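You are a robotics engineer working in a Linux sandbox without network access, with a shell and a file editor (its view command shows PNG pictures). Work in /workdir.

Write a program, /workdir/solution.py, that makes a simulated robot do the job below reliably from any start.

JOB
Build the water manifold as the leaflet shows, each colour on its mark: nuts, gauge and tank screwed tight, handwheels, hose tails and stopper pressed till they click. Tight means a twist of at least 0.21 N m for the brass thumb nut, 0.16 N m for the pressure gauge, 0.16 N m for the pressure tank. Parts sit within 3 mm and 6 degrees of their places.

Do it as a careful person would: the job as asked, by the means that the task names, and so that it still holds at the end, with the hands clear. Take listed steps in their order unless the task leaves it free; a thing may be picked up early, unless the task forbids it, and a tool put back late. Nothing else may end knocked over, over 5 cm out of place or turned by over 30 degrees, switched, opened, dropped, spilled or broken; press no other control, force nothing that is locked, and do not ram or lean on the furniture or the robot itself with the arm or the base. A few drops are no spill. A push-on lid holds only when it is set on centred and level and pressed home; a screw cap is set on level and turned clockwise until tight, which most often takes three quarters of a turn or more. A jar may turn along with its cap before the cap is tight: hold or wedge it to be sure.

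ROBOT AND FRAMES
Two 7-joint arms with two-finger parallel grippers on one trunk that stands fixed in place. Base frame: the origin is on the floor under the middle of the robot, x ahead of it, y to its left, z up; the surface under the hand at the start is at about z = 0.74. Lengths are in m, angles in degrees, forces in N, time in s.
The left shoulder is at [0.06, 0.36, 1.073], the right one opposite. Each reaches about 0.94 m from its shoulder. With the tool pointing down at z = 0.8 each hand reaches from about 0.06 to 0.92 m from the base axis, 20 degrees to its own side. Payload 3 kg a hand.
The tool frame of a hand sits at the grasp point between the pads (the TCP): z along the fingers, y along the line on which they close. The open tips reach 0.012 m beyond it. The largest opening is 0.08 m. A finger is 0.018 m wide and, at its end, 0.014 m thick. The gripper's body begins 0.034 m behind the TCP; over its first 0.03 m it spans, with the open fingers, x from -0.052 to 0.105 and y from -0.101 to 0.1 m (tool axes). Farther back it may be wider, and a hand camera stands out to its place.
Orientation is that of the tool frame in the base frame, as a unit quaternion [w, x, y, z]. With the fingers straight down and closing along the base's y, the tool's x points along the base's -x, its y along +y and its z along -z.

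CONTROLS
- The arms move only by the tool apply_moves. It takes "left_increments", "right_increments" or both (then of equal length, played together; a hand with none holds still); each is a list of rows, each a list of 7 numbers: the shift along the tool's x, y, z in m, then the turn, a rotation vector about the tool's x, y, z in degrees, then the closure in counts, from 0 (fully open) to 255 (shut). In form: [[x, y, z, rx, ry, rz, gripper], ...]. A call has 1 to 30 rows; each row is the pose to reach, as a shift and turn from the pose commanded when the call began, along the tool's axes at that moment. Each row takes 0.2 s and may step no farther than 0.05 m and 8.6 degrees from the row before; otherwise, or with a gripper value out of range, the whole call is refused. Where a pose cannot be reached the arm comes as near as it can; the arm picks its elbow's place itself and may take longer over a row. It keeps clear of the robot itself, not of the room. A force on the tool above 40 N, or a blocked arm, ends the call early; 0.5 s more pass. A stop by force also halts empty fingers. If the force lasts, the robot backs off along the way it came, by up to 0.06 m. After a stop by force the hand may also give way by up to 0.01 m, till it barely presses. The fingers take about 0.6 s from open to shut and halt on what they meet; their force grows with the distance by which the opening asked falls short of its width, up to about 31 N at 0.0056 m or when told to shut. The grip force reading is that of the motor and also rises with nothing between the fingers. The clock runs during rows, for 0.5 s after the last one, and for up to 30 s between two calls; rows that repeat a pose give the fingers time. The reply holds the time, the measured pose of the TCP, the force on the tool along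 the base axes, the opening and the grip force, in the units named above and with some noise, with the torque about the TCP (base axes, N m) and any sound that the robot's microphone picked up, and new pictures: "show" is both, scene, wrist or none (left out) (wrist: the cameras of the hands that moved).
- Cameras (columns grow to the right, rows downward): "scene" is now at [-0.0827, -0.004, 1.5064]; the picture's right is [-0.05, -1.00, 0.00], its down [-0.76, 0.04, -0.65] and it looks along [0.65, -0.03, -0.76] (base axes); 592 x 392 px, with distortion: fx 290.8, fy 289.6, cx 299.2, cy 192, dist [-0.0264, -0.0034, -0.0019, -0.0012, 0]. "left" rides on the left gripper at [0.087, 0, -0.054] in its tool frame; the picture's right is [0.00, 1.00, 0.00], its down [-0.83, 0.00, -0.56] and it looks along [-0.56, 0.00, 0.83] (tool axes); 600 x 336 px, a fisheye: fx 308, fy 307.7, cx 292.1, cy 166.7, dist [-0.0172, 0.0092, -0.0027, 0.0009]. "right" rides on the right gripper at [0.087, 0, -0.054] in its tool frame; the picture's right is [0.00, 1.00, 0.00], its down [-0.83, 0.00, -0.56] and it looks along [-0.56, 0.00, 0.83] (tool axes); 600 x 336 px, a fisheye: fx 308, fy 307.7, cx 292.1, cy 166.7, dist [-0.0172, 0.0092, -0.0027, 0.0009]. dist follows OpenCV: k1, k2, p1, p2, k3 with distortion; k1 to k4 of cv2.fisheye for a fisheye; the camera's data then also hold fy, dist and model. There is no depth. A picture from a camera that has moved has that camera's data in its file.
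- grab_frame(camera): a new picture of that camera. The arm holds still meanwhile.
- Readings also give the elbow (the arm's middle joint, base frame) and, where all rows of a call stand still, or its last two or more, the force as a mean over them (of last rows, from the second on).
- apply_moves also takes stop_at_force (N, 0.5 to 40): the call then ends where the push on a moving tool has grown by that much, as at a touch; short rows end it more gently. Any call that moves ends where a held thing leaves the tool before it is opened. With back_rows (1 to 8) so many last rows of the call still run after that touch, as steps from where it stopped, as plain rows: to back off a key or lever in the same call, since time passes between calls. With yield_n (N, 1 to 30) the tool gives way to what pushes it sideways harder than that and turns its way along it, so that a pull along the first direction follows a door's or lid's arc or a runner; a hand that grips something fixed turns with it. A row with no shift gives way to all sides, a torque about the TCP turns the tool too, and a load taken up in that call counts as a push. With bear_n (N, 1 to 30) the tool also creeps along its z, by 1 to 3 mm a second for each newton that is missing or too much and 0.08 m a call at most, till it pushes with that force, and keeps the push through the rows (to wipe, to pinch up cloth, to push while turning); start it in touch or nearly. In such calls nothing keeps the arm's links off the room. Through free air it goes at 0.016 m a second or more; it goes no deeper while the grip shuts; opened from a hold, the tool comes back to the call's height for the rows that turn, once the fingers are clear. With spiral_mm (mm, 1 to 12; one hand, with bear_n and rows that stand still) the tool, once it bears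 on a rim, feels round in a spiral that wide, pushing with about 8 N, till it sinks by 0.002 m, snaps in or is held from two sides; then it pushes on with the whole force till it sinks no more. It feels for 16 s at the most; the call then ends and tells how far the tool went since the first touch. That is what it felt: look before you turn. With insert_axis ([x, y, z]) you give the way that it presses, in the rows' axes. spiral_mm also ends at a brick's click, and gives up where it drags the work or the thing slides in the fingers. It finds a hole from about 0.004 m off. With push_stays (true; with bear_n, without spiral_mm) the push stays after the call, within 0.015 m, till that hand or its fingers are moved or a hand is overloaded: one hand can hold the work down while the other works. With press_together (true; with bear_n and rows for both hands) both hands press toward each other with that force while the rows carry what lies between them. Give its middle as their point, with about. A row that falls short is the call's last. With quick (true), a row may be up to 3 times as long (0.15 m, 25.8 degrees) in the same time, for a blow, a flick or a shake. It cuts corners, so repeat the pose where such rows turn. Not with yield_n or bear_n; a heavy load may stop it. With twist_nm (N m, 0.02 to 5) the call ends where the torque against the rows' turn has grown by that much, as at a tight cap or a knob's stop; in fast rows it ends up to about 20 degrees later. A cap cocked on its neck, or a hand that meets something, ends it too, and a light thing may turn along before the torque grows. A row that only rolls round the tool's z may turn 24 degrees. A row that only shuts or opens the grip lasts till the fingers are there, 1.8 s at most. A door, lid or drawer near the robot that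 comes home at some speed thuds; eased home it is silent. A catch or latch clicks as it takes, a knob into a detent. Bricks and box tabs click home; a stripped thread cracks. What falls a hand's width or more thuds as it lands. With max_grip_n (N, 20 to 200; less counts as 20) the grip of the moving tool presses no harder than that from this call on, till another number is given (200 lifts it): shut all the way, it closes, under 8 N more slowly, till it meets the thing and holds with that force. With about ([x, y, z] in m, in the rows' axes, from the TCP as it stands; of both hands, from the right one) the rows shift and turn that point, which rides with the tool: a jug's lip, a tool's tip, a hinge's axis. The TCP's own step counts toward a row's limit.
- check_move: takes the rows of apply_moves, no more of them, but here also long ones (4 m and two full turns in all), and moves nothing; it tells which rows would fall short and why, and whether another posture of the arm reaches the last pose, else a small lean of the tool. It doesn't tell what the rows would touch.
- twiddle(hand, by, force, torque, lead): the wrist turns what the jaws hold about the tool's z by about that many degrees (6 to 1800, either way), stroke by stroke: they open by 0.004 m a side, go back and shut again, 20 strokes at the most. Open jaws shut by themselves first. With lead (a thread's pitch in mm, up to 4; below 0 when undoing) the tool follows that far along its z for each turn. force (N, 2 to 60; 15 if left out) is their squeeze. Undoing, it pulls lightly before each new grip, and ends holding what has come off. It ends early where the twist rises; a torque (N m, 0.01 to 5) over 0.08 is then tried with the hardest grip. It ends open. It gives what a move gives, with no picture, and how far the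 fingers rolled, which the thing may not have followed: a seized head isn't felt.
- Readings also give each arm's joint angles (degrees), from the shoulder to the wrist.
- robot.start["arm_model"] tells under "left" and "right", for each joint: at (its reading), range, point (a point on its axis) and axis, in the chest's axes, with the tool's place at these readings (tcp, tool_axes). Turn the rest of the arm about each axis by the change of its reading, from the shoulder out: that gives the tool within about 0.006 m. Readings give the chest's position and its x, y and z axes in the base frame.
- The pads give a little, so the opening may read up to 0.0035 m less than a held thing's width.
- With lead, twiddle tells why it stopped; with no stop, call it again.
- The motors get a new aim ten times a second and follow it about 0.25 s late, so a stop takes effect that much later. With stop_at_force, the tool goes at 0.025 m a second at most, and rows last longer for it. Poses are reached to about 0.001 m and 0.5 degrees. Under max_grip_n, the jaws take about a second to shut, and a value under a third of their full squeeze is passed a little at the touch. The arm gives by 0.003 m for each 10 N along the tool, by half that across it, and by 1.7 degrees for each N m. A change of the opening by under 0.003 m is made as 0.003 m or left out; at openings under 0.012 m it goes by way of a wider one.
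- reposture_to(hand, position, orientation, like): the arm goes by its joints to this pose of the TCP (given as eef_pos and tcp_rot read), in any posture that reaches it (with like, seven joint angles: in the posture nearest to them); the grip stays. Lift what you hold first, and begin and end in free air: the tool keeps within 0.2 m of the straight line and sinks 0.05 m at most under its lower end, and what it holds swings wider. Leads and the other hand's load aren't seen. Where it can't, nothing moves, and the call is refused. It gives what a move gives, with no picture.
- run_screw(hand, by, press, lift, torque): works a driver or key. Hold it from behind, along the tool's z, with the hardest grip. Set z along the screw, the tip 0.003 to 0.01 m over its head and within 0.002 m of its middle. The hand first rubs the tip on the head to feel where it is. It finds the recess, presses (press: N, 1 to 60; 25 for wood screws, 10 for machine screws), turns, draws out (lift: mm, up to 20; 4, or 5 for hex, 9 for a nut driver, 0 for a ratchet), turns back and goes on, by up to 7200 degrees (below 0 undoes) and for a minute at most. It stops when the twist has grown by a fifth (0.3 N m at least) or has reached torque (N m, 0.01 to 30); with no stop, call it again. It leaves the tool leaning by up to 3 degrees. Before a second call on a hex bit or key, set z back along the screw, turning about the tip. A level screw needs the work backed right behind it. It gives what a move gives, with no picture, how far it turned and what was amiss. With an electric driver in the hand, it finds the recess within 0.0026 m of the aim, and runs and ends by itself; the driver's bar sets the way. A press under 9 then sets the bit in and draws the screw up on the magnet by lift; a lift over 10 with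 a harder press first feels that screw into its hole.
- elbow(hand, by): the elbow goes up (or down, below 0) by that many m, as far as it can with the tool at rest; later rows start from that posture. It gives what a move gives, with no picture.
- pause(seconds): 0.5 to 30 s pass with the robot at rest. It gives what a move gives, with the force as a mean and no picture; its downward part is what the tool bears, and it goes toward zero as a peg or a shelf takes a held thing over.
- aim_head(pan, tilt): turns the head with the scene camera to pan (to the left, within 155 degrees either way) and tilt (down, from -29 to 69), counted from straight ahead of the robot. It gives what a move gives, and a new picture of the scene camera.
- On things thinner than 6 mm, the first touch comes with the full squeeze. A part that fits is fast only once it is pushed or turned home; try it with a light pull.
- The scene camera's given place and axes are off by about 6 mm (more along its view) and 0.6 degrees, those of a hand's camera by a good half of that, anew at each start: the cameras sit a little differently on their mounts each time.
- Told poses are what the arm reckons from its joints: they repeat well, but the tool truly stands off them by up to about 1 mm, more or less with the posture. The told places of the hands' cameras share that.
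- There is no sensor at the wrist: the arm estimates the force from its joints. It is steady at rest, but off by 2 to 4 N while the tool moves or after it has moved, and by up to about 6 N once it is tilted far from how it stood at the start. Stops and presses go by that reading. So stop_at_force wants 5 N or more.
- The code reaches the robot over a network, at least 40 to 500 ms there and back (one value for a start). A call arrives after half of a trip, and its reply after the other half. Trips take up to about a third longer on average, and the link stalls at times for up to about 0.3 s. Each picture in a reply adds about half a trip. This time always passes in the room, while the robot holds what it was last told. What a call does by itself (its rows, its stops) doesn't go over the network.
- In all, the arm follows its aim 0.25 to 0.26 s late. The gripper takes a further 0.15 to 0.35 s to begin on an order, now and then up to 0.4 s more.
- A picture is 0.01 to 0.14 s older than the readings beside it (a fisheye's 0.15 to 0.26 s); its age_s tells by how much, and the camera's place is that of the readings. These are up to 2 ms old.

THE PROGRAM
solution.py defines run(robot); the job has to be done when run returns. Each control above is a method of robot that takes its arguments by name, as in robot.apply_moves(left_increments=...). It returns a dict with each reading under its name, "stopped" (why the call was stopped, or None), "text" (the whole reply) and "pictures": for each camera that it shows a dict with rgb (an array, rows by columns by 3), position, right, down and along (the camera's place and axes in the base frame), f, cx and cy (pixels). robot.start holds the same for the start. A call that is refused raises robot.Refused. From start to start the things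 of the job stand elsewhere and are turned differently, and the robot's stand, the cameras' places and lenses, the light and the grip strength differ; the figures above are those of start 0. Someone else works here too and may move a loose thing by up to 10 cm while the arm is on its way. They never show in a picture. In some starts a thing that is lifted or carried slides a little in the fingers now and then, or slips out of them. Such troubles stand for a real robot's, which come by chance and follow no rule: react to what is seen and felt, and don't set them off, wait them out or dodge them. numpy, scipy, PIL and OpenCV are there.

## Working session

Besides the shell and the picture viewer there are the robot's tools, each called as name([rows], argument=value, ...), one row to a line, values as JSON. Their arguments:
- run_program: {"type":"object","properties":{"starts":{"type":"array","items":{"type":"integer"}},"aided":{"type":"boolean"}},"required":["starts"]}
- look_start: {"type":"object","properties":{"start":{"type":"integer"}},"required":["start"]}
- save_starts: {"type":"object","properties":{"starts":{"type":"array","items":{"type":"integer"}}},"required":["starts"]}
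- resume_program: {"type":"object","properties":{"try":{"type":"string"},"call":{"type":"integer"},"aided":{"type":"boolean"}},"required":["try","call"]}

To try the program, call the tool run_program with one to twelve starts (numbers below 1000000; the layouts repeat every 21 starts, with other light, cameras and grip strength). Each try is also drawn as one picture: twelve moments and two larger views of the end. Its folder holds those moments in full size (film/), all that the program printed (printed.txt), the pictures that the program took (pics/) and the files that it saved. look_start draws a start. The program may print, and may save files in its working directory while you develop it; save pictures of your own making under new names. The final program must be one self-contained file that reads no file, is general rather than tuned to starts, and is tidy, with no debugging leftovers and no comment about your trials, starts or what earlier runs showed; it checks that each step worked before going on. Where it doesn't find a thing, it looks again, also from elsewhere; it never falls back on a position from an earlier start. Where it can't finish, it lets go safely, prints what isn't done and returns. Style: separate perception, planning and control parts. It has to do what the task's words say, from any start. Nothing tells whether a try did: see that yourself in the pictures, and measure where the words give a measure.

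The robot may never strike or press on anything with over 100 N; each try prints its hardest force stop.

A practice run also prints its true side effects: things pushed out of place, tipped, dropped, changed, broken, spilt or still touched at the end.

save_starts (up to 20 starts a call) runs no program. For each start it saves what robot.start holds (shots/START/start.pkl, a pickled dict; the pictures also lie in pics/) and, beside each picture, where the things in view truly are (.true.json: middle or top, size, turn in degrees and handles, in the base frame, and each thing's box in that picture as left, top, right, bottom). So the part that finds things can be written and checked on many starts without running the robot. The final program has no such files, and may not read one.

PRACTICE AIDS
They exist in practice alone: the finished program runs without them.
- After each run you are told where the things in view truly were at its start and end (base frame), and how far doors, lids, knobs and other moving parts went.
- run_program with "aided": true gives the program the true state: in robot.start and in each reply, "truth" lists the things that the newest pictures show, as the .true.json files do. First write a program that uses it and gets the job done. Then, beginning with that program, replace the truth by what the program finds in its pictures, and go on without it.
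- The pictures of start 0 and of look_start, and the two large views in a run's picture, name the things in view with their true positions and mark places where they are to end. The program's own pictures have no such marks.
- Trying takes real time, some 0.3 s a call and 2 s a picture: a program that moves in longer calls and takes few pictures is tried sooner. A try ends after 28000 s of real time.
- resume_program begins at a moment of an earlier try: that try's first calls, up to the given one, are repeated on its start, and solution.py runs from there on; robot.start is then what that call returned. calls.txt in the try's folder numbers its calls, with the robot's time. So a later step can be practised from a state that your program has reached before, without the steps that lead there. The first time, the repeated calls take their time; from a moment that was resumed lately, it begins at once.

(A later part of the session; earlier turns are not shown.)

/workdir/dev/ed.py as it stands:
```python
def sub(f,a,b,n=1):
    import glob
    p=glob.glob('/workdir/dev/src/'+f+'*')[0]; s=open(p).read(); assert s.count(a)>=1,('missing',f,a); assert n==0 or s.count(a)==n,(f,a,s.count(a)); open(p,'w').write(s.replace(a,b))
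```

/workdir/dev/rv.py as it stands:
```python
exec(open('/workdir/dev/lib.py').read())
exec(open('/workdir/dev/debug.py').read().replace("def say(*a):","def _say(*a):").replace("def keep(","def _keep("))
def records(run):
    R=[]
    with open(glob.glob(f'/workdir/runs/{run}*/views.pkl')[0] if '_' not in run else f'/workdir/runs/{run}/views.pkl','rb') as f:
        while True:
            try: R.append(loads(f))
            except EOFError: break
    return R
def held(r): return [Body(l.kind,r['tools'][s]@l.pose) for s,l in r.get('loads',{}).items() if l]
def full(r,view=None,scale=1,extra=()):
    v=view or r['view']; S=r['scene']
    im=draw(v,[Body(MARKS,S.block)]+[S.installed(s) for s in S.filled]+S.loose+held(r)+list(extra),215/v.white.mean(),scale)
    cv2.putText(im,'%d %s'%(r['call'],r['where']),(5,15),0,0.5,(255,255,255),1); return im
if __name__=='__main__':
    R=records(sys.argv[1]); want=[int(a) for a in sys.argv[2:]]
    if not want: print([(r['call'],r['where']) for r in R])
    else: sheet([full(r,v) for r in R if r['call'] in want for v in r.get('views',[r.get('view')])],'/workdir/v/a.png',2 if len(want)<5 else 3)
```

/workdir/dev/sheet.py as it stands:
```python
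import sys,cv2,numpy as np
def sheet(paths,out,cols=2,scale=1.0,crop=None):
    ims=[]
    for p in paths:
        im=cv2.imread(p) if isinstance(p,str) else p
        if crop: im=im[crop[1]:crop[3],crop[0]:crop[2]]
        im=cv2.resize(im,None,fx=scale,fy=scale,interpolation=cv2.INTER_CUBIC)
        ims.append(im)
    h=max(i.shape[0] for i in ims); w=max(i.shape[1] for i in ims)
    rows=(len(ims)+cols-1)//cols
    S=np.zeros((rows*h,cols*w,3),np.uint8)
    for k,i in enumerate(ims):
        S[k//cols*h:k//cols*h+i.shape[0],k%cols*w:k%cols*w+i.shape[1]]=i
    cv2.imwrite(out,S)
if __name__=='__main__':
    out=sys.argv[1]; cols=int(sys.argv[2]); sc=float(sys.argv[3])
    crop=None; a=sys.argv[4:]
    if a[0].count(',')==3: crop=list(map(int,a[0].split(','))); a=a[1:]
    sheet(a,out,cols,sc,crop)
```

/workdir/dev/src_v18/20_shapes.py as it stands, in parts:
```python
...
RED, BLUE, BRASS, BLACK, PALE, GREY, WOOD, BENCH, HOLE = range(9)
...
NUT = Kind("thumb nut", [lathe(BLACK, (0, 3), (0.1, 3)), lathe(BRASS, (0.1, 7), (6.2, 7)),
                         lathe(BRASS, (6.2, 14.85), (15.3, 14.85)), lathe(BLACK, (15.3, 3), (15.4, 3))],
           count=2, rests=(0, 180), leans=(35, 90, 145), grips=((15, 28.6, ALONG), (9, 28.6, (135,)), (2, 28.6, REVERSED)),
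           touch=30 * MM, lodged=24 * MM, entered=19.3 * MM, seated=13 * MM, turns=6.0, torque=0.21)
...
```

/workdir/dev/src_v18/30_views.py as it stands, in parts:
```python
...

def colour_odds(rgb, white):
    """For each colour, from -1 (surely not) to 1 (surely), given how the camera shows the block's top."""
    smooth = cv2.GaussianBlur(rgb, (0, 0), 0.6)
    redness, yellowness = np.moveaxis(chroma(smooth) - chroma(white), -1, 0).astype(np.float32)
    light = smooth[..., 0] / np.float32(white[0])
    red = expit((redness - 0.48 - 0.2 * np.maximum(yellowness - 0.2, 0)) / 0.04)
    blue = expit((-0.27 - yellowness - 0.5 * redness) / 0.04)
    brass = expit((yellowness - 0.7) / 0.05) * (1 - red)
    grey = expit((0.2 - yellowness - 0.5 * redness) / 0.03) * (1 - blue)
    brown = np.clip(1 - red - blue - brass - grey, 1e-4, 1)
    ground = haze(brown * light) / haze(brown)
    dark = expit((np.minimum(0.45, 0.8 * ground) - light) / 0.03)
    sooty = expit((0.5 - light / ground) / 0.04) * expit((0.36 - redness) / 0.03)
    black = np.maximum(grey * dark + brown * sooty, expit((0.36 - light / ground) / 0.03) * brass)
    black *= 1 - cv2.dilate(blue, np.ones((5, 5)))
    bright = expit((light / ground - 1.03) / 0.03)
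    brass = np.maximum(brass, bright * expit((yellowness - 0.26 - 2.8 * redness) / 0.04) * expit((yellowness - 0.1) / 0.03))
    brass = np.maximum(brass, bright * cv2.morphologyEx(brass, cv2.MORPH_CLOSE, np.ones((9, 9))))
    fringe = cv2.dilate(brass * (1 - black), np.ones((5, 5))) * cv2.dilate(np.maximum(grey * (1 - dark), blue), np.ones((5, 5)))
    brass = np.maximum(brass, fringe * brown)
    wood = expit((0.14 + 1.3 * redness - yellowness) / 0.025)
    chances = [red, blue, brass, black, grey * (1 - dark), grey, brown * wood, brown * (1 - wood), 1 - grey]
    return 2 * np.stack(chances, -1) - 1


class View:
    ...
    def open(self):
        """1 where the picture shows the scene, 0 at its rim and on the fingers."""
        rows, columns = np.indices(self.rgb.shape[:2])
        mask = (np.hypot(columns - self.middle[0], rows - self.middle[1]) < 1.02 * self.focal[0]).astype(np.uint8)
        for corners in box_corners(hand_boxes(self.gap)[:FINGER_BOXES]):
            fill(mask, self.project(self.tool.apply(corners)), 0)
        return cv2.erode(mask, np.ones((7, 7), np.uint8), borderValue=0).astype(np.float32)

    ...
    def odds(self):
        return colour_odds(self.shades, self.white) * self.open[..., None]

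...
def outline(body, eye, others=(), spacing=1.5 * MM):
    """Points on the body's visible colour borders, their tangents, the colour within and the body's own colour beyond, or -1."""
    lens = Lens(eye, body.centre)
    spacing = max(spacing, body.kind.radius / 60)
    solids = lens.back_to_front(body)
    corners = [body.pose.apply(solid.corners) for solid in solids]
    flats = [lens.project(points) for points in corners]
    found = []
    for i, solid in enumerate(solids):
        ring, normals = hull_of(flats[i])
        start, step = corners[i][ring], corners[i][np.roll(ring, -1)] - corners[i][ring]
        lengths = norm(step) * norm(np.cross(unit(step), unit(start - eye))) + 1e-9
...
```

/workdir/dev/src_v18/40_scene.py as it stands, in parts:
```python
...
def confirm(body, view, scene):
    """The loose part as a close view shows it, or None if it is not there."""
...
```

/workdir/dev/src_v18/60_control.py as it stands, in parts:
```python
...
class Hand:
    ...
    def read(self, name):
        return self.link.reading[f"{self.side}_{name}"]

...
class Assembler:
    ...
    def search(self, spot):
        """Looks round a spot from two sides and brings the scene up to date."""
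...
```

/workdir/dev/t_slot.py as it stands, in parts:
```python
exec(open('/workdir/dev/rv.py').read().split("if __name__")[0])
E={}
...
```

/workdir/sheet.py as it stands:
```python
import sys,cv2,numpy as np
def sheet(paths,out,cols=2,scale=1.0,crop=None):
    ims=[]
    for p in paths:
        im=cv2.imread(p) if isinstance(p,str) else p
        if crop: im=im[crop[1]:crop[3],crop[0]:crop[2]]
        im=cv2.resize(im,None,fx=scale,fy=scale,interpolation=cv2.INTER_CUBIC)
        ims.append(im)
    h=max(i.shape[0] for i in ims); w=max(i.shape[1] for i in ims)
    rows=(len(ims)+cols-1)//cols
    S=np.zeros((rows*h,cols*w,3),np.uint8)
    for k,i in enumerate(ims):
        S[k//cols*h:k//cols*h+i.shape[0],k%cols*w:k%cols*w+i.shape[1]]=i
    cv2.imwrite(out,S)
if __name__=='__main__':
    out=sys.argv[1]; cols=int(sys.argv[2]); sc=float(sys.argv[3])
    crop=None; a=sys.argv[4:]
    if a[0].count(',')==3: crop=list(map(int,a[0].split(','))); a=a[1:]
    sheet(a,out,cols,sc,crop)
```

```bash
cd /workdir; export OMP_NUM_THREADS=1; cat > /tmp/e.py <<'E'
exec(open('/workdir/dev/ed.py').read())
sub('30','''def colour_odds(rgb, white):''','''def rimmed(patches, colour):
    """True on those of the patches that have the colour along a good part of their rim."""
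    count, labels = cv2.connectedComponents(patches.astype(np.uint8))
    owners = cv2.dilate(labels.astype(np.float32), np.ones((5, 5))).astype(int) * ~patches
    shares = np.bincount(owners.flat, colour.flat, count) / (np.bincount(owners.flat, minlength=count) + 1)
    return patches & (shares > 0.25)[labels]


def colour_odds(rgb, white):''')
sub('30','''    brass = np.maximum(brass, bright * cv2.morphologyEx(brass, cv2.MORPH_CLOSE, np.ones((9, 9))))
''','''    brass = np.maximum(brass, bright * cv2.morphologyEx(brass, cv2.MORPH_CLOSE, np.ones((9, 9))))
    glare = (smooth[..., :2] > np.minimum(1.12 * white[:2], 245)).all(-1) & (brass < 0.5)
    brass = np.maximum(brass, rimmed(glare, brass))
''')
sub('30','body.kind.radius / 60','body.kind.radius / 100')
E
python3 /tmp/e.py; cat dev/lib.py | head -60; cat > /tmp/t.py <<'E'
exec(open('/workdir/dev/rv.py').read().split("if __name__")[0])
say=print
R=records('018_start19')
ims=[]
for r in R:
    if r['call'] in (197,204,211):
        S=r['scene']; b=[b for b in S.loose if b.kind is NUT][0]; b.views=r['body'].views
        c=confirm(b,r['view'],S); print(c and c.centre)
        v=r['view']; ims+= [v.rgb.copy(), np.repeat(((v.odds[...,BRASS]+1)*127).astype(np.uint8)[...,None],3,2)]
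sheet(ims,'/workdir/v/a.png',2)
E
python3 /tmp/t.py
```

```text
import glob,pickle,time,sys,os
VERBOSE=[False]
def say(*a):
    if VERBOSE[0]: print(*a)
def keep(*a,**k): pass
for f in sorted(glob.glob('/workdir/dev/src/*.py')): exec(compile(open(f).read(),f,'exec'))
sys.path.insert(0,'/workdir')
from sheet import sheet
STARTS=(0,1,3,4,5,6,7,9,10,13,15,16)
def told(r,s): return Pose(r[s+'_eef_pos'],Rotation.from_quat(r[s+'_tcp_rot'],scalar_first=True).as_matrix())
def mkview(r,s): return View(r['pictures'][s],s,np.radians(r[s+'_joint angles']),told(r,s),r[s+'_finger_gap'])
def dataset(st,run='006'):
    L=pickle.load(open(f'/workdir/runs/{run}_start{st}/log.pkl','rb'))
    return L,[mkview(r,s) for r in L[1:] for s in r.get('pictures',{})]
def draw(view,bodies,gain=1.0,scale=1,colour=(0,255,0)):
    im=cv2.resize(np.clip(view.rgb[:,:,::-1]*float(gain),0,255).astype(np.uint8),None,fx=scale,fy=scale,interpolation=cv2.INTER_CUBIC)
    for b in bodies:
        if view.pose.local(b.centre)[2]<0.02: continue
        for u,v in (view.project(outline(b,view.pose.p,spacing=0.0015)[0])+0.5)*scale-0.5:
            if 0<=u<im.shape[1]-1 and 0<=v<im.shape[0]-1: im[int(round(v)),int(round(u))]=colour
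    return im
COL=np.array([[0,0,255],[255,0,0],[0,255,255],[0,0,0],[255,255,255],[0,0,0],[80,130,190],[40,110,60],[0,0,0]],float)
def classes(odds):
    p=(odds+1)/2; p[...,GREY]=0; p[...,HOLE]=0; p[...,WOOD]*=1-p[...,BLACK]; p[...,BENCH]*=1-p[...,BLACK]
    return np.clip(p@COL*(np.abs(odds).sum(-1,keepdims=True)>0)+128*(np.abs(odds).sum(-1,keepdims=True)==0),0,255).astype(np.uint8)
def calset(st):
    L,V=dataset(st); P,x=pickle.load(open(f'/workdir/dev/cal{st}.pkl','rb'))
    for v,(p,R) in zip(V,P): v.tool=Pose(p,R)@v.told.inverse()@v.told_tool; v.pose=Pose(p,R)
    B=flat_pose(x[12:15],np.degrees(x[15])); pts=B.apply([[x*MM,0.003,0] for x in range(-140,141,10)])
    for side in SIDES:
        W=np.median(np.vstack([sample(v.rgb,v.project(pts[None]))[0][v.shows(pts)] for v in V if v.side==side and v.steepness(B.p)<50]),0)
        for v in V:
            if v.side==side: v.white=W
    return L,V,B
np.set_printoptions(precision=2,suppress=True,linewidth=200)
def chains(S):
    chest=Pose(S['chest position'],np.transpose(S['chest axes'])); return {k:Chain(S['arm_model'][k],chest) for k in SIDES}
def calset(st,run='006'):
    L,V=dataset(st,run); C={k:Calibration(c) for k,c in chains(L[0]).items()}
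    f=f'/workdir/dev/cache_{run}_{st}.pkl'
    if not os.path.exists(f):
        pose=find_block([V[0],V[9]]); B=calibrate(C,[v for v in V if norm(v.pose.p-pose.p)<0.36],pose).body.pose
        pickle.dump(({k:(c.errors,c.white) for k,c in C.items()},B.p,B.R),open(f,'wb'))
    d,p,R=pickle.load(open(f,'rb'))
    for k in SIDES: C[k].errors,C[k].white=d[k]
    for v in V: v.calibrate(C[v.side])
    return L,V,Pose(p,R),C
TN={'cartridge':'cartridge','tail':'tail','handwheel':'handwheel','stopper':'stopper','nut':'nut','plate':'plate'}
def versus(b,T):
    k=b.kind.name.split()[-1]; c=[t for t in T if k in t['name']]
    if not c: return 'c=%s tilt %.0f yaw %.0f'%(b.centre,b.tilt,heading(b.pose.z))
    t=min(c,key=lambda t:norm(b.centre-t['centre']))
    return 'd=%s tilt %.0f/%d yaw %.0f/%d'%(((b.centre-t['centre'])*1000).round(1),b.tilt,t['tilt'],heading(b.pose.z),t['yaw'])
def crop(view,bodies,centre,half=45,scale=4,gain=None):
    u,v=view.project(centre); g=gain or 210/view.white.mean()
    im=draw(view,bodies,g,scale); P=np.zeros((im.shape[0]+4*half*scale,im.shape[1]+4*half*scale,3),np.uint8); P[2*half*scale:-2*half*scale,2*half*scale:-2*half*scale]=im
    u,v=int((np.clip(u,0,599)+half)*scale),int((np.clip(v,0,335)+half)*scale); return P[v:v+2*half*scale,u:u+2*half*scale].copy()
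def ccrop(view,centre,half=45,scale=4):
    u,v=view.project(centre); im=cv2.copyMakeBorder(classes(view.odds),2*half,2*half,2*half,2*half,0); u,v=int(np.clip(u,0,599)+half),int(np.clip(v,0,335)+half)
    return cv2.resize(im[v:v+2*half,u:u+2*half],None,fx=scale,fy=scale,interpolation=cv2.INTER_NEAREST)
None
confirm thumb nut ag 0.20 share -0.18 shift [ 0.9  -0.54 -0.  ]
None
confirm thumb nut ag 0.35 share 0.80 shift [ 0.18 -1.   -0.01]
None
```

View /workdir/v/a.png

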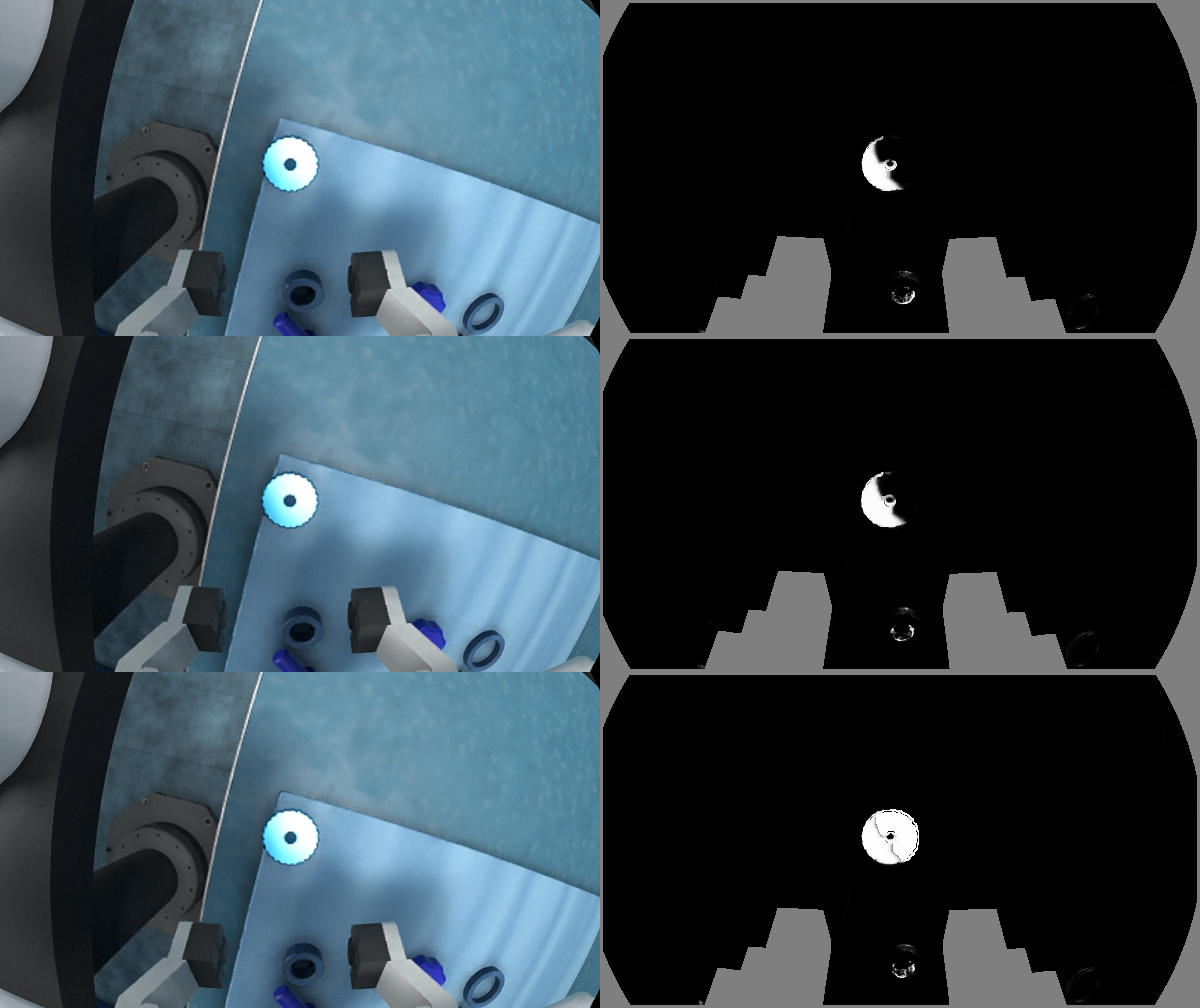

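```bash
cd /workdir; grep -h " confirm " runs/01[678]_*/log.txt | python3 -c "
import sys,re,collections
D=collections.defaultdict(list)
for l in sys.stdin:
    m=re.search(r'confirm (.*) ag (\S+) share (\S+)',l); D[m[1].split()[-1]].append((float(m[2]),float(m[3])))
for k,v in D.items(): print(k,len(v),'ag',sorted(v)[:14],'share',sorted(x[1] for x in v)[:8] )
"; grep -h " slot " runs/01[78]_*/log.txt | python3 -c "
import sys,re,collections
D=collections.defaultdict(list)
for l in sys.stdin:
    m=re.search(r'slot (.*) at .* ag (\S+) n \d+ share (\S+)',l)
    if m: D[m[1].split()[-1]].append(float(m[3]))
for k,v in D.items(): print(k,len(v),'share',sorted(v)[:10] )
";  grep -h " load " runs/01[78]_*/log.txt | python3 -c "
import sys,re,collections
D=collections.defaultdict(list)
for l in sys.stdin:
    m=re.search(r'load (.*) firm .* ag (\S+) n (\d+)',l)
    if m: D[m[1].split()[-1]].append((float(m[2]),int(m[3])))
for k,v in D.items(): print(k,len(v),'load ag',sorted(v)[:10] )
"; grep -h " block ag" runs/01[78]_*/log.txt | awk '{print $5, $7}' | sort -k2 -n | awk '{printf "%s/%s ", $1,$2}' | cut -c1-900; echo;  grep -h " block ag" runs/01[78]_*/log.txt | awk '{print $5, $7}' | sort -n | awk '{printf "%s/%s ", $1,$2}' | cut -c1-400
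```

```text
gauge 18 ag [(0.38, 0.71), (0.53, 0.77), (0.56, 0.77), (0.59, 0.84), (0.6, 0.83), (0.6, 0.85), (0.61, 0.86), (0.62, 0.73), (0.63, 0.81), (0.64, 0.83), (0.67, 0.8), (0.68, 0.83), (0.7, 0.82), (0.7, 0.87)] share [0.71, 0.73, 0.77, 0.77, 0.8, 0.81, 0.82, 0.83]
tank 20 ag [(0.1, 0.18), (0.52, 0.86), (0.58, 0.74), (0.69, 0.91), (0.69, 0.96), (0.73, 0.97), (0.75, 0.91), (0.76, 0.81), (0.78, 0.91), (0.8, 0.96), (0.81, 0.81), (0.83, 0.72), (0.83, 0.77), (0.83, 0.96)] share [0.18, 0.72, 0.74, 0.77, 0.78, 0.81, 0.81, 0.86]
cartridge 52 ag [(0.72, 0.71), (0.74, 0.75), (0.75, 0.74), (0.76, 0.69), (0.76, 0.71), (0.76, 0.71), (0.77, 0.68), (0.77, 0.7), (0.77, 0.74), (0.77, 0.75), (0.77, 0.79), (0.78, 0.64), (0.78, 0.66), (0.78, 0.69)] share [0.63, 0.64, 0.64, 0.66, 0.66, 0.66, 0.67, 0.67]
plate 12 ag [(0.84, 0.92), (0.89, 0.93), (0.89, 0.95), (0.9, 0.96), (0.91, 0.96), (0.92, 0.94), (0.93, 0.94), (0.93, 0.96), (0.95, 0.95), (0.95, 0.96), (0.96, 0.93), (0.98, 0.94)] share [0.92, 0.93, 0.93, 0.94, 0.94, 0.94, 0.95, 0.95]
nut 33 ag [(0.2, -0.28), (0.2, -0.18), (0.23, -0.34), (0.23, -0.3), (0.23, -0.21), (0.24, -0.19), (0.27, -0.29), (0.28, -0.28), (0.28, -0.22), (0.29, -0.25), (0.49, 0.8), (0.62, 0.82), (0.65, 0.83), (0.67, 0.84)] share [-0.34, -0.3, -0.29, -0.28, -0.28, -0.25, -0.22, -0.21]
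tail 31 ag [(0.0, -0.99), (0.75, 0.99), (0.8, 0.99), (0.81, 0.95), (0.81, 1.0), (0.86, 0.98), (0.92, 0.98), (0.93, 0.9), (0.93, 0.97), (0.93, 0.98), (0.93, 1.0), (0.94, 0.94), (0.95, 0.9), (0.95, 1.0)] share [-0.99, 0.9, 0.9, 0.94, 0.95, 0.95, 0.96, 0.97]
stopper 12 ag [(0.77, 0.82), (0.78, 0.94), (0.83, 0.96), (0.84, 0.87), (0.87, 0.75), (0.97, 0.82), (0.97, 0.88), (0.99, 0.9), (0.99, 0.96), (1.0, 0.91), (1.0, 0.95), (1.0, 0.97)] share [0.75, 0.82, 0.82, 0.87, 0.88, 0.9, 0.91, 0.94]
handwheel 38 ag [(0.13, 0.59), (0.38, 0.81), (0.64, 0.95), (0.68, 0.9), (0.69, 0.93), (0.71, 0.92), (0.73, 0.93), (0.74, 0.91), (0.74, 0.99), (0.75, 0.98), (0.76, 0.99), (0.76, 0.99), (0.77, 0.98), (0.77, 0.99)] share [0.59, 0.81, 0.9, 0.91, 0.92, 0.93, 0.93, 0.95]
cartridge 48 share [0.62, 0.63, 0.64, 0.64, 0.66, 0.66, 0.66, 0.66, 0.67, 0.68]
plate 12 share [0.47, 0.47, 0.47, 0.48, 0.5, 0.5, 0.5, 0.5, 0.51, 0.51]
nut 44 share [0.7, 0.74, 0.75, 0.76, 0.76, 0.79, 0.79, 0.79, 0.8, 0.8]
tail 27 share [0.95, 0.96, 0.98, 0.99, 0.99, 0.99, 0.99, 0.99, 0.99, 1.0]
stopper 9 share [0.63, 0.71, 0.92, 0.97, 0.99, 0.99, 0.99, 0.99, 0.99]
handwheel 36 share [0.61, 0.92, 0.93, 0.95, 0.95, 0.96, 0.97, 0.97, 0.97, 0.97]
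gauge 18 share [0.46, 0.47, 0.48, 0.48, 0.49, 0.49, 0.51, 0.52, 0.53, 0.56]
tank 20 share [0.65, 0.72, 0.72, 0.77, 0.78, 0.81, 0.81, 0.82, 0.82, 0.82]
cartridge 58 load ag [(0.4, 17), (0.45, 17), (0.46, 21), (0.54, 22), (0.54, 32), (0.54, 70), (0.56, 83), (0.58, 35), (0.6, 36), (0.61, 38)]
plate 35 load ag [(0.51, 31), (0.54, 31), (0.56, 34), (0.61, 51), (0.61, 51), (0.63, 36), (0.63, 43), (0.64, 48), (0.67, 50), (0.68, 57)]
nut 37 load ag [(0.7, 32), (0.72, 34), (0.73, 30), (0.73, 33), (0.74, 32), (0.74, 35), (0.74, 35), (0.74, 35), (0.74, 35), (0.75, 27)]
tail 68 load ag [(0.07, 3), (0.41, 39), (0.43, 19), (0.53, 51), (0.59, 62), (0.63, 57), (0.64, 61), (0.65, 68), (0.68, 26), (0.69, 54)]
tank 23 load ag [(0.38, 27), (0.51, 43), (0.53, 104), (0.54, 107), (0.54, 109), (0.6, 116), (0.63, 122), (0.64, 46), (0.65, 144), (0.66, 129)]
stopper 21 load ag [(0.18, 11), (0.22, 14), (0.25, 10), (0.28, 11), (0.28, 11), (0.3, 19), (0.38, 24), (0.43, 40), (0.5, 35), (0.53, 26)]
handwheel 46 load ag [(0.17, 8), (0.35, 23), (0.36, 23), (0.42, 22), (0.5, 24), (0.56, 33), (0.58, 34), (0.61, 41), (0.62, 40), (0.64, 39)]
gauge 12 load ag [(0.52, 56), (0.55, 107), (0.65, 63), (0.68, 67), (0.71, 70), (0.74, 64), (0.74, 66), (0.74, 67), (0.81, 59), (0.85, 77)]
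gauge/-134 gauge/-134 gauge/-134 gauge/-134 gauge/-134 gauge/-134 gauge/-134 gauge/-134 gauge/-134 gauge/-134 gauge/-134 gauge/-134 gauge/-134 gauge/-134 gauge/-134 gauge/-134 gauge/-134 gauge/-134 nut/-134 nut/-134 nut/-134 nut/-134 nut/-134 nut/-134 nut/-134 nut/-134 nut/-134 nut/-134 nut/-134 nut/-134 nut/-134 nut/-134 nut/-134 nut/-134 nut/-134 nut/-134 nut/-134 nut/-134 nut/-134 nut/-134 nut/-134 nut/-134 cartridge/-78 cartridge/-78 cartridge/-78 cartridge/-78 cartridge/-78 cartridge/-78 cartridge/-78 cartridge/-78 cartridge/-78 cartridge/-78 cartridge/-78 cartridge/-78 handwheel/-78 handwheel/-78 handwheel/-78 handwheel/-78 handwheel/-78 handwheel/-78 handwheel/-78 handwheel/-78 handwheel/-78 cartridge/-26 cartridge/-26 cartridge/-26 cartridge/-26 cartridge/-26 cartridge/-26 cartridge/-26 cartridge/-26 cartridge/-26 cartridge/-26 cartridge/-26 cartridge/-26 handwheel/-26 handwheel/

0.00/0 cartridge/+26 cartridge/+26 cartridge/+26 cartridge/+26 cartridge/+26 cartridge/+26 cartridge/+26 cartridge/+26 cartridge/+26 cartridge/+26 cartridge/+26 cartridge/+26 cartridge/+78 cartridge/+78 cartridge/+78 cartridge/+78 cartridge/+78 cartridge/+78 cartridge/+78 cartridge/+78 cartridge/+78 cartridge/+78 cartridge/+78 cartridge/+78 cartridge/-26 cartridge/-26 cartridge/-26 cartridge/-26 c
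```

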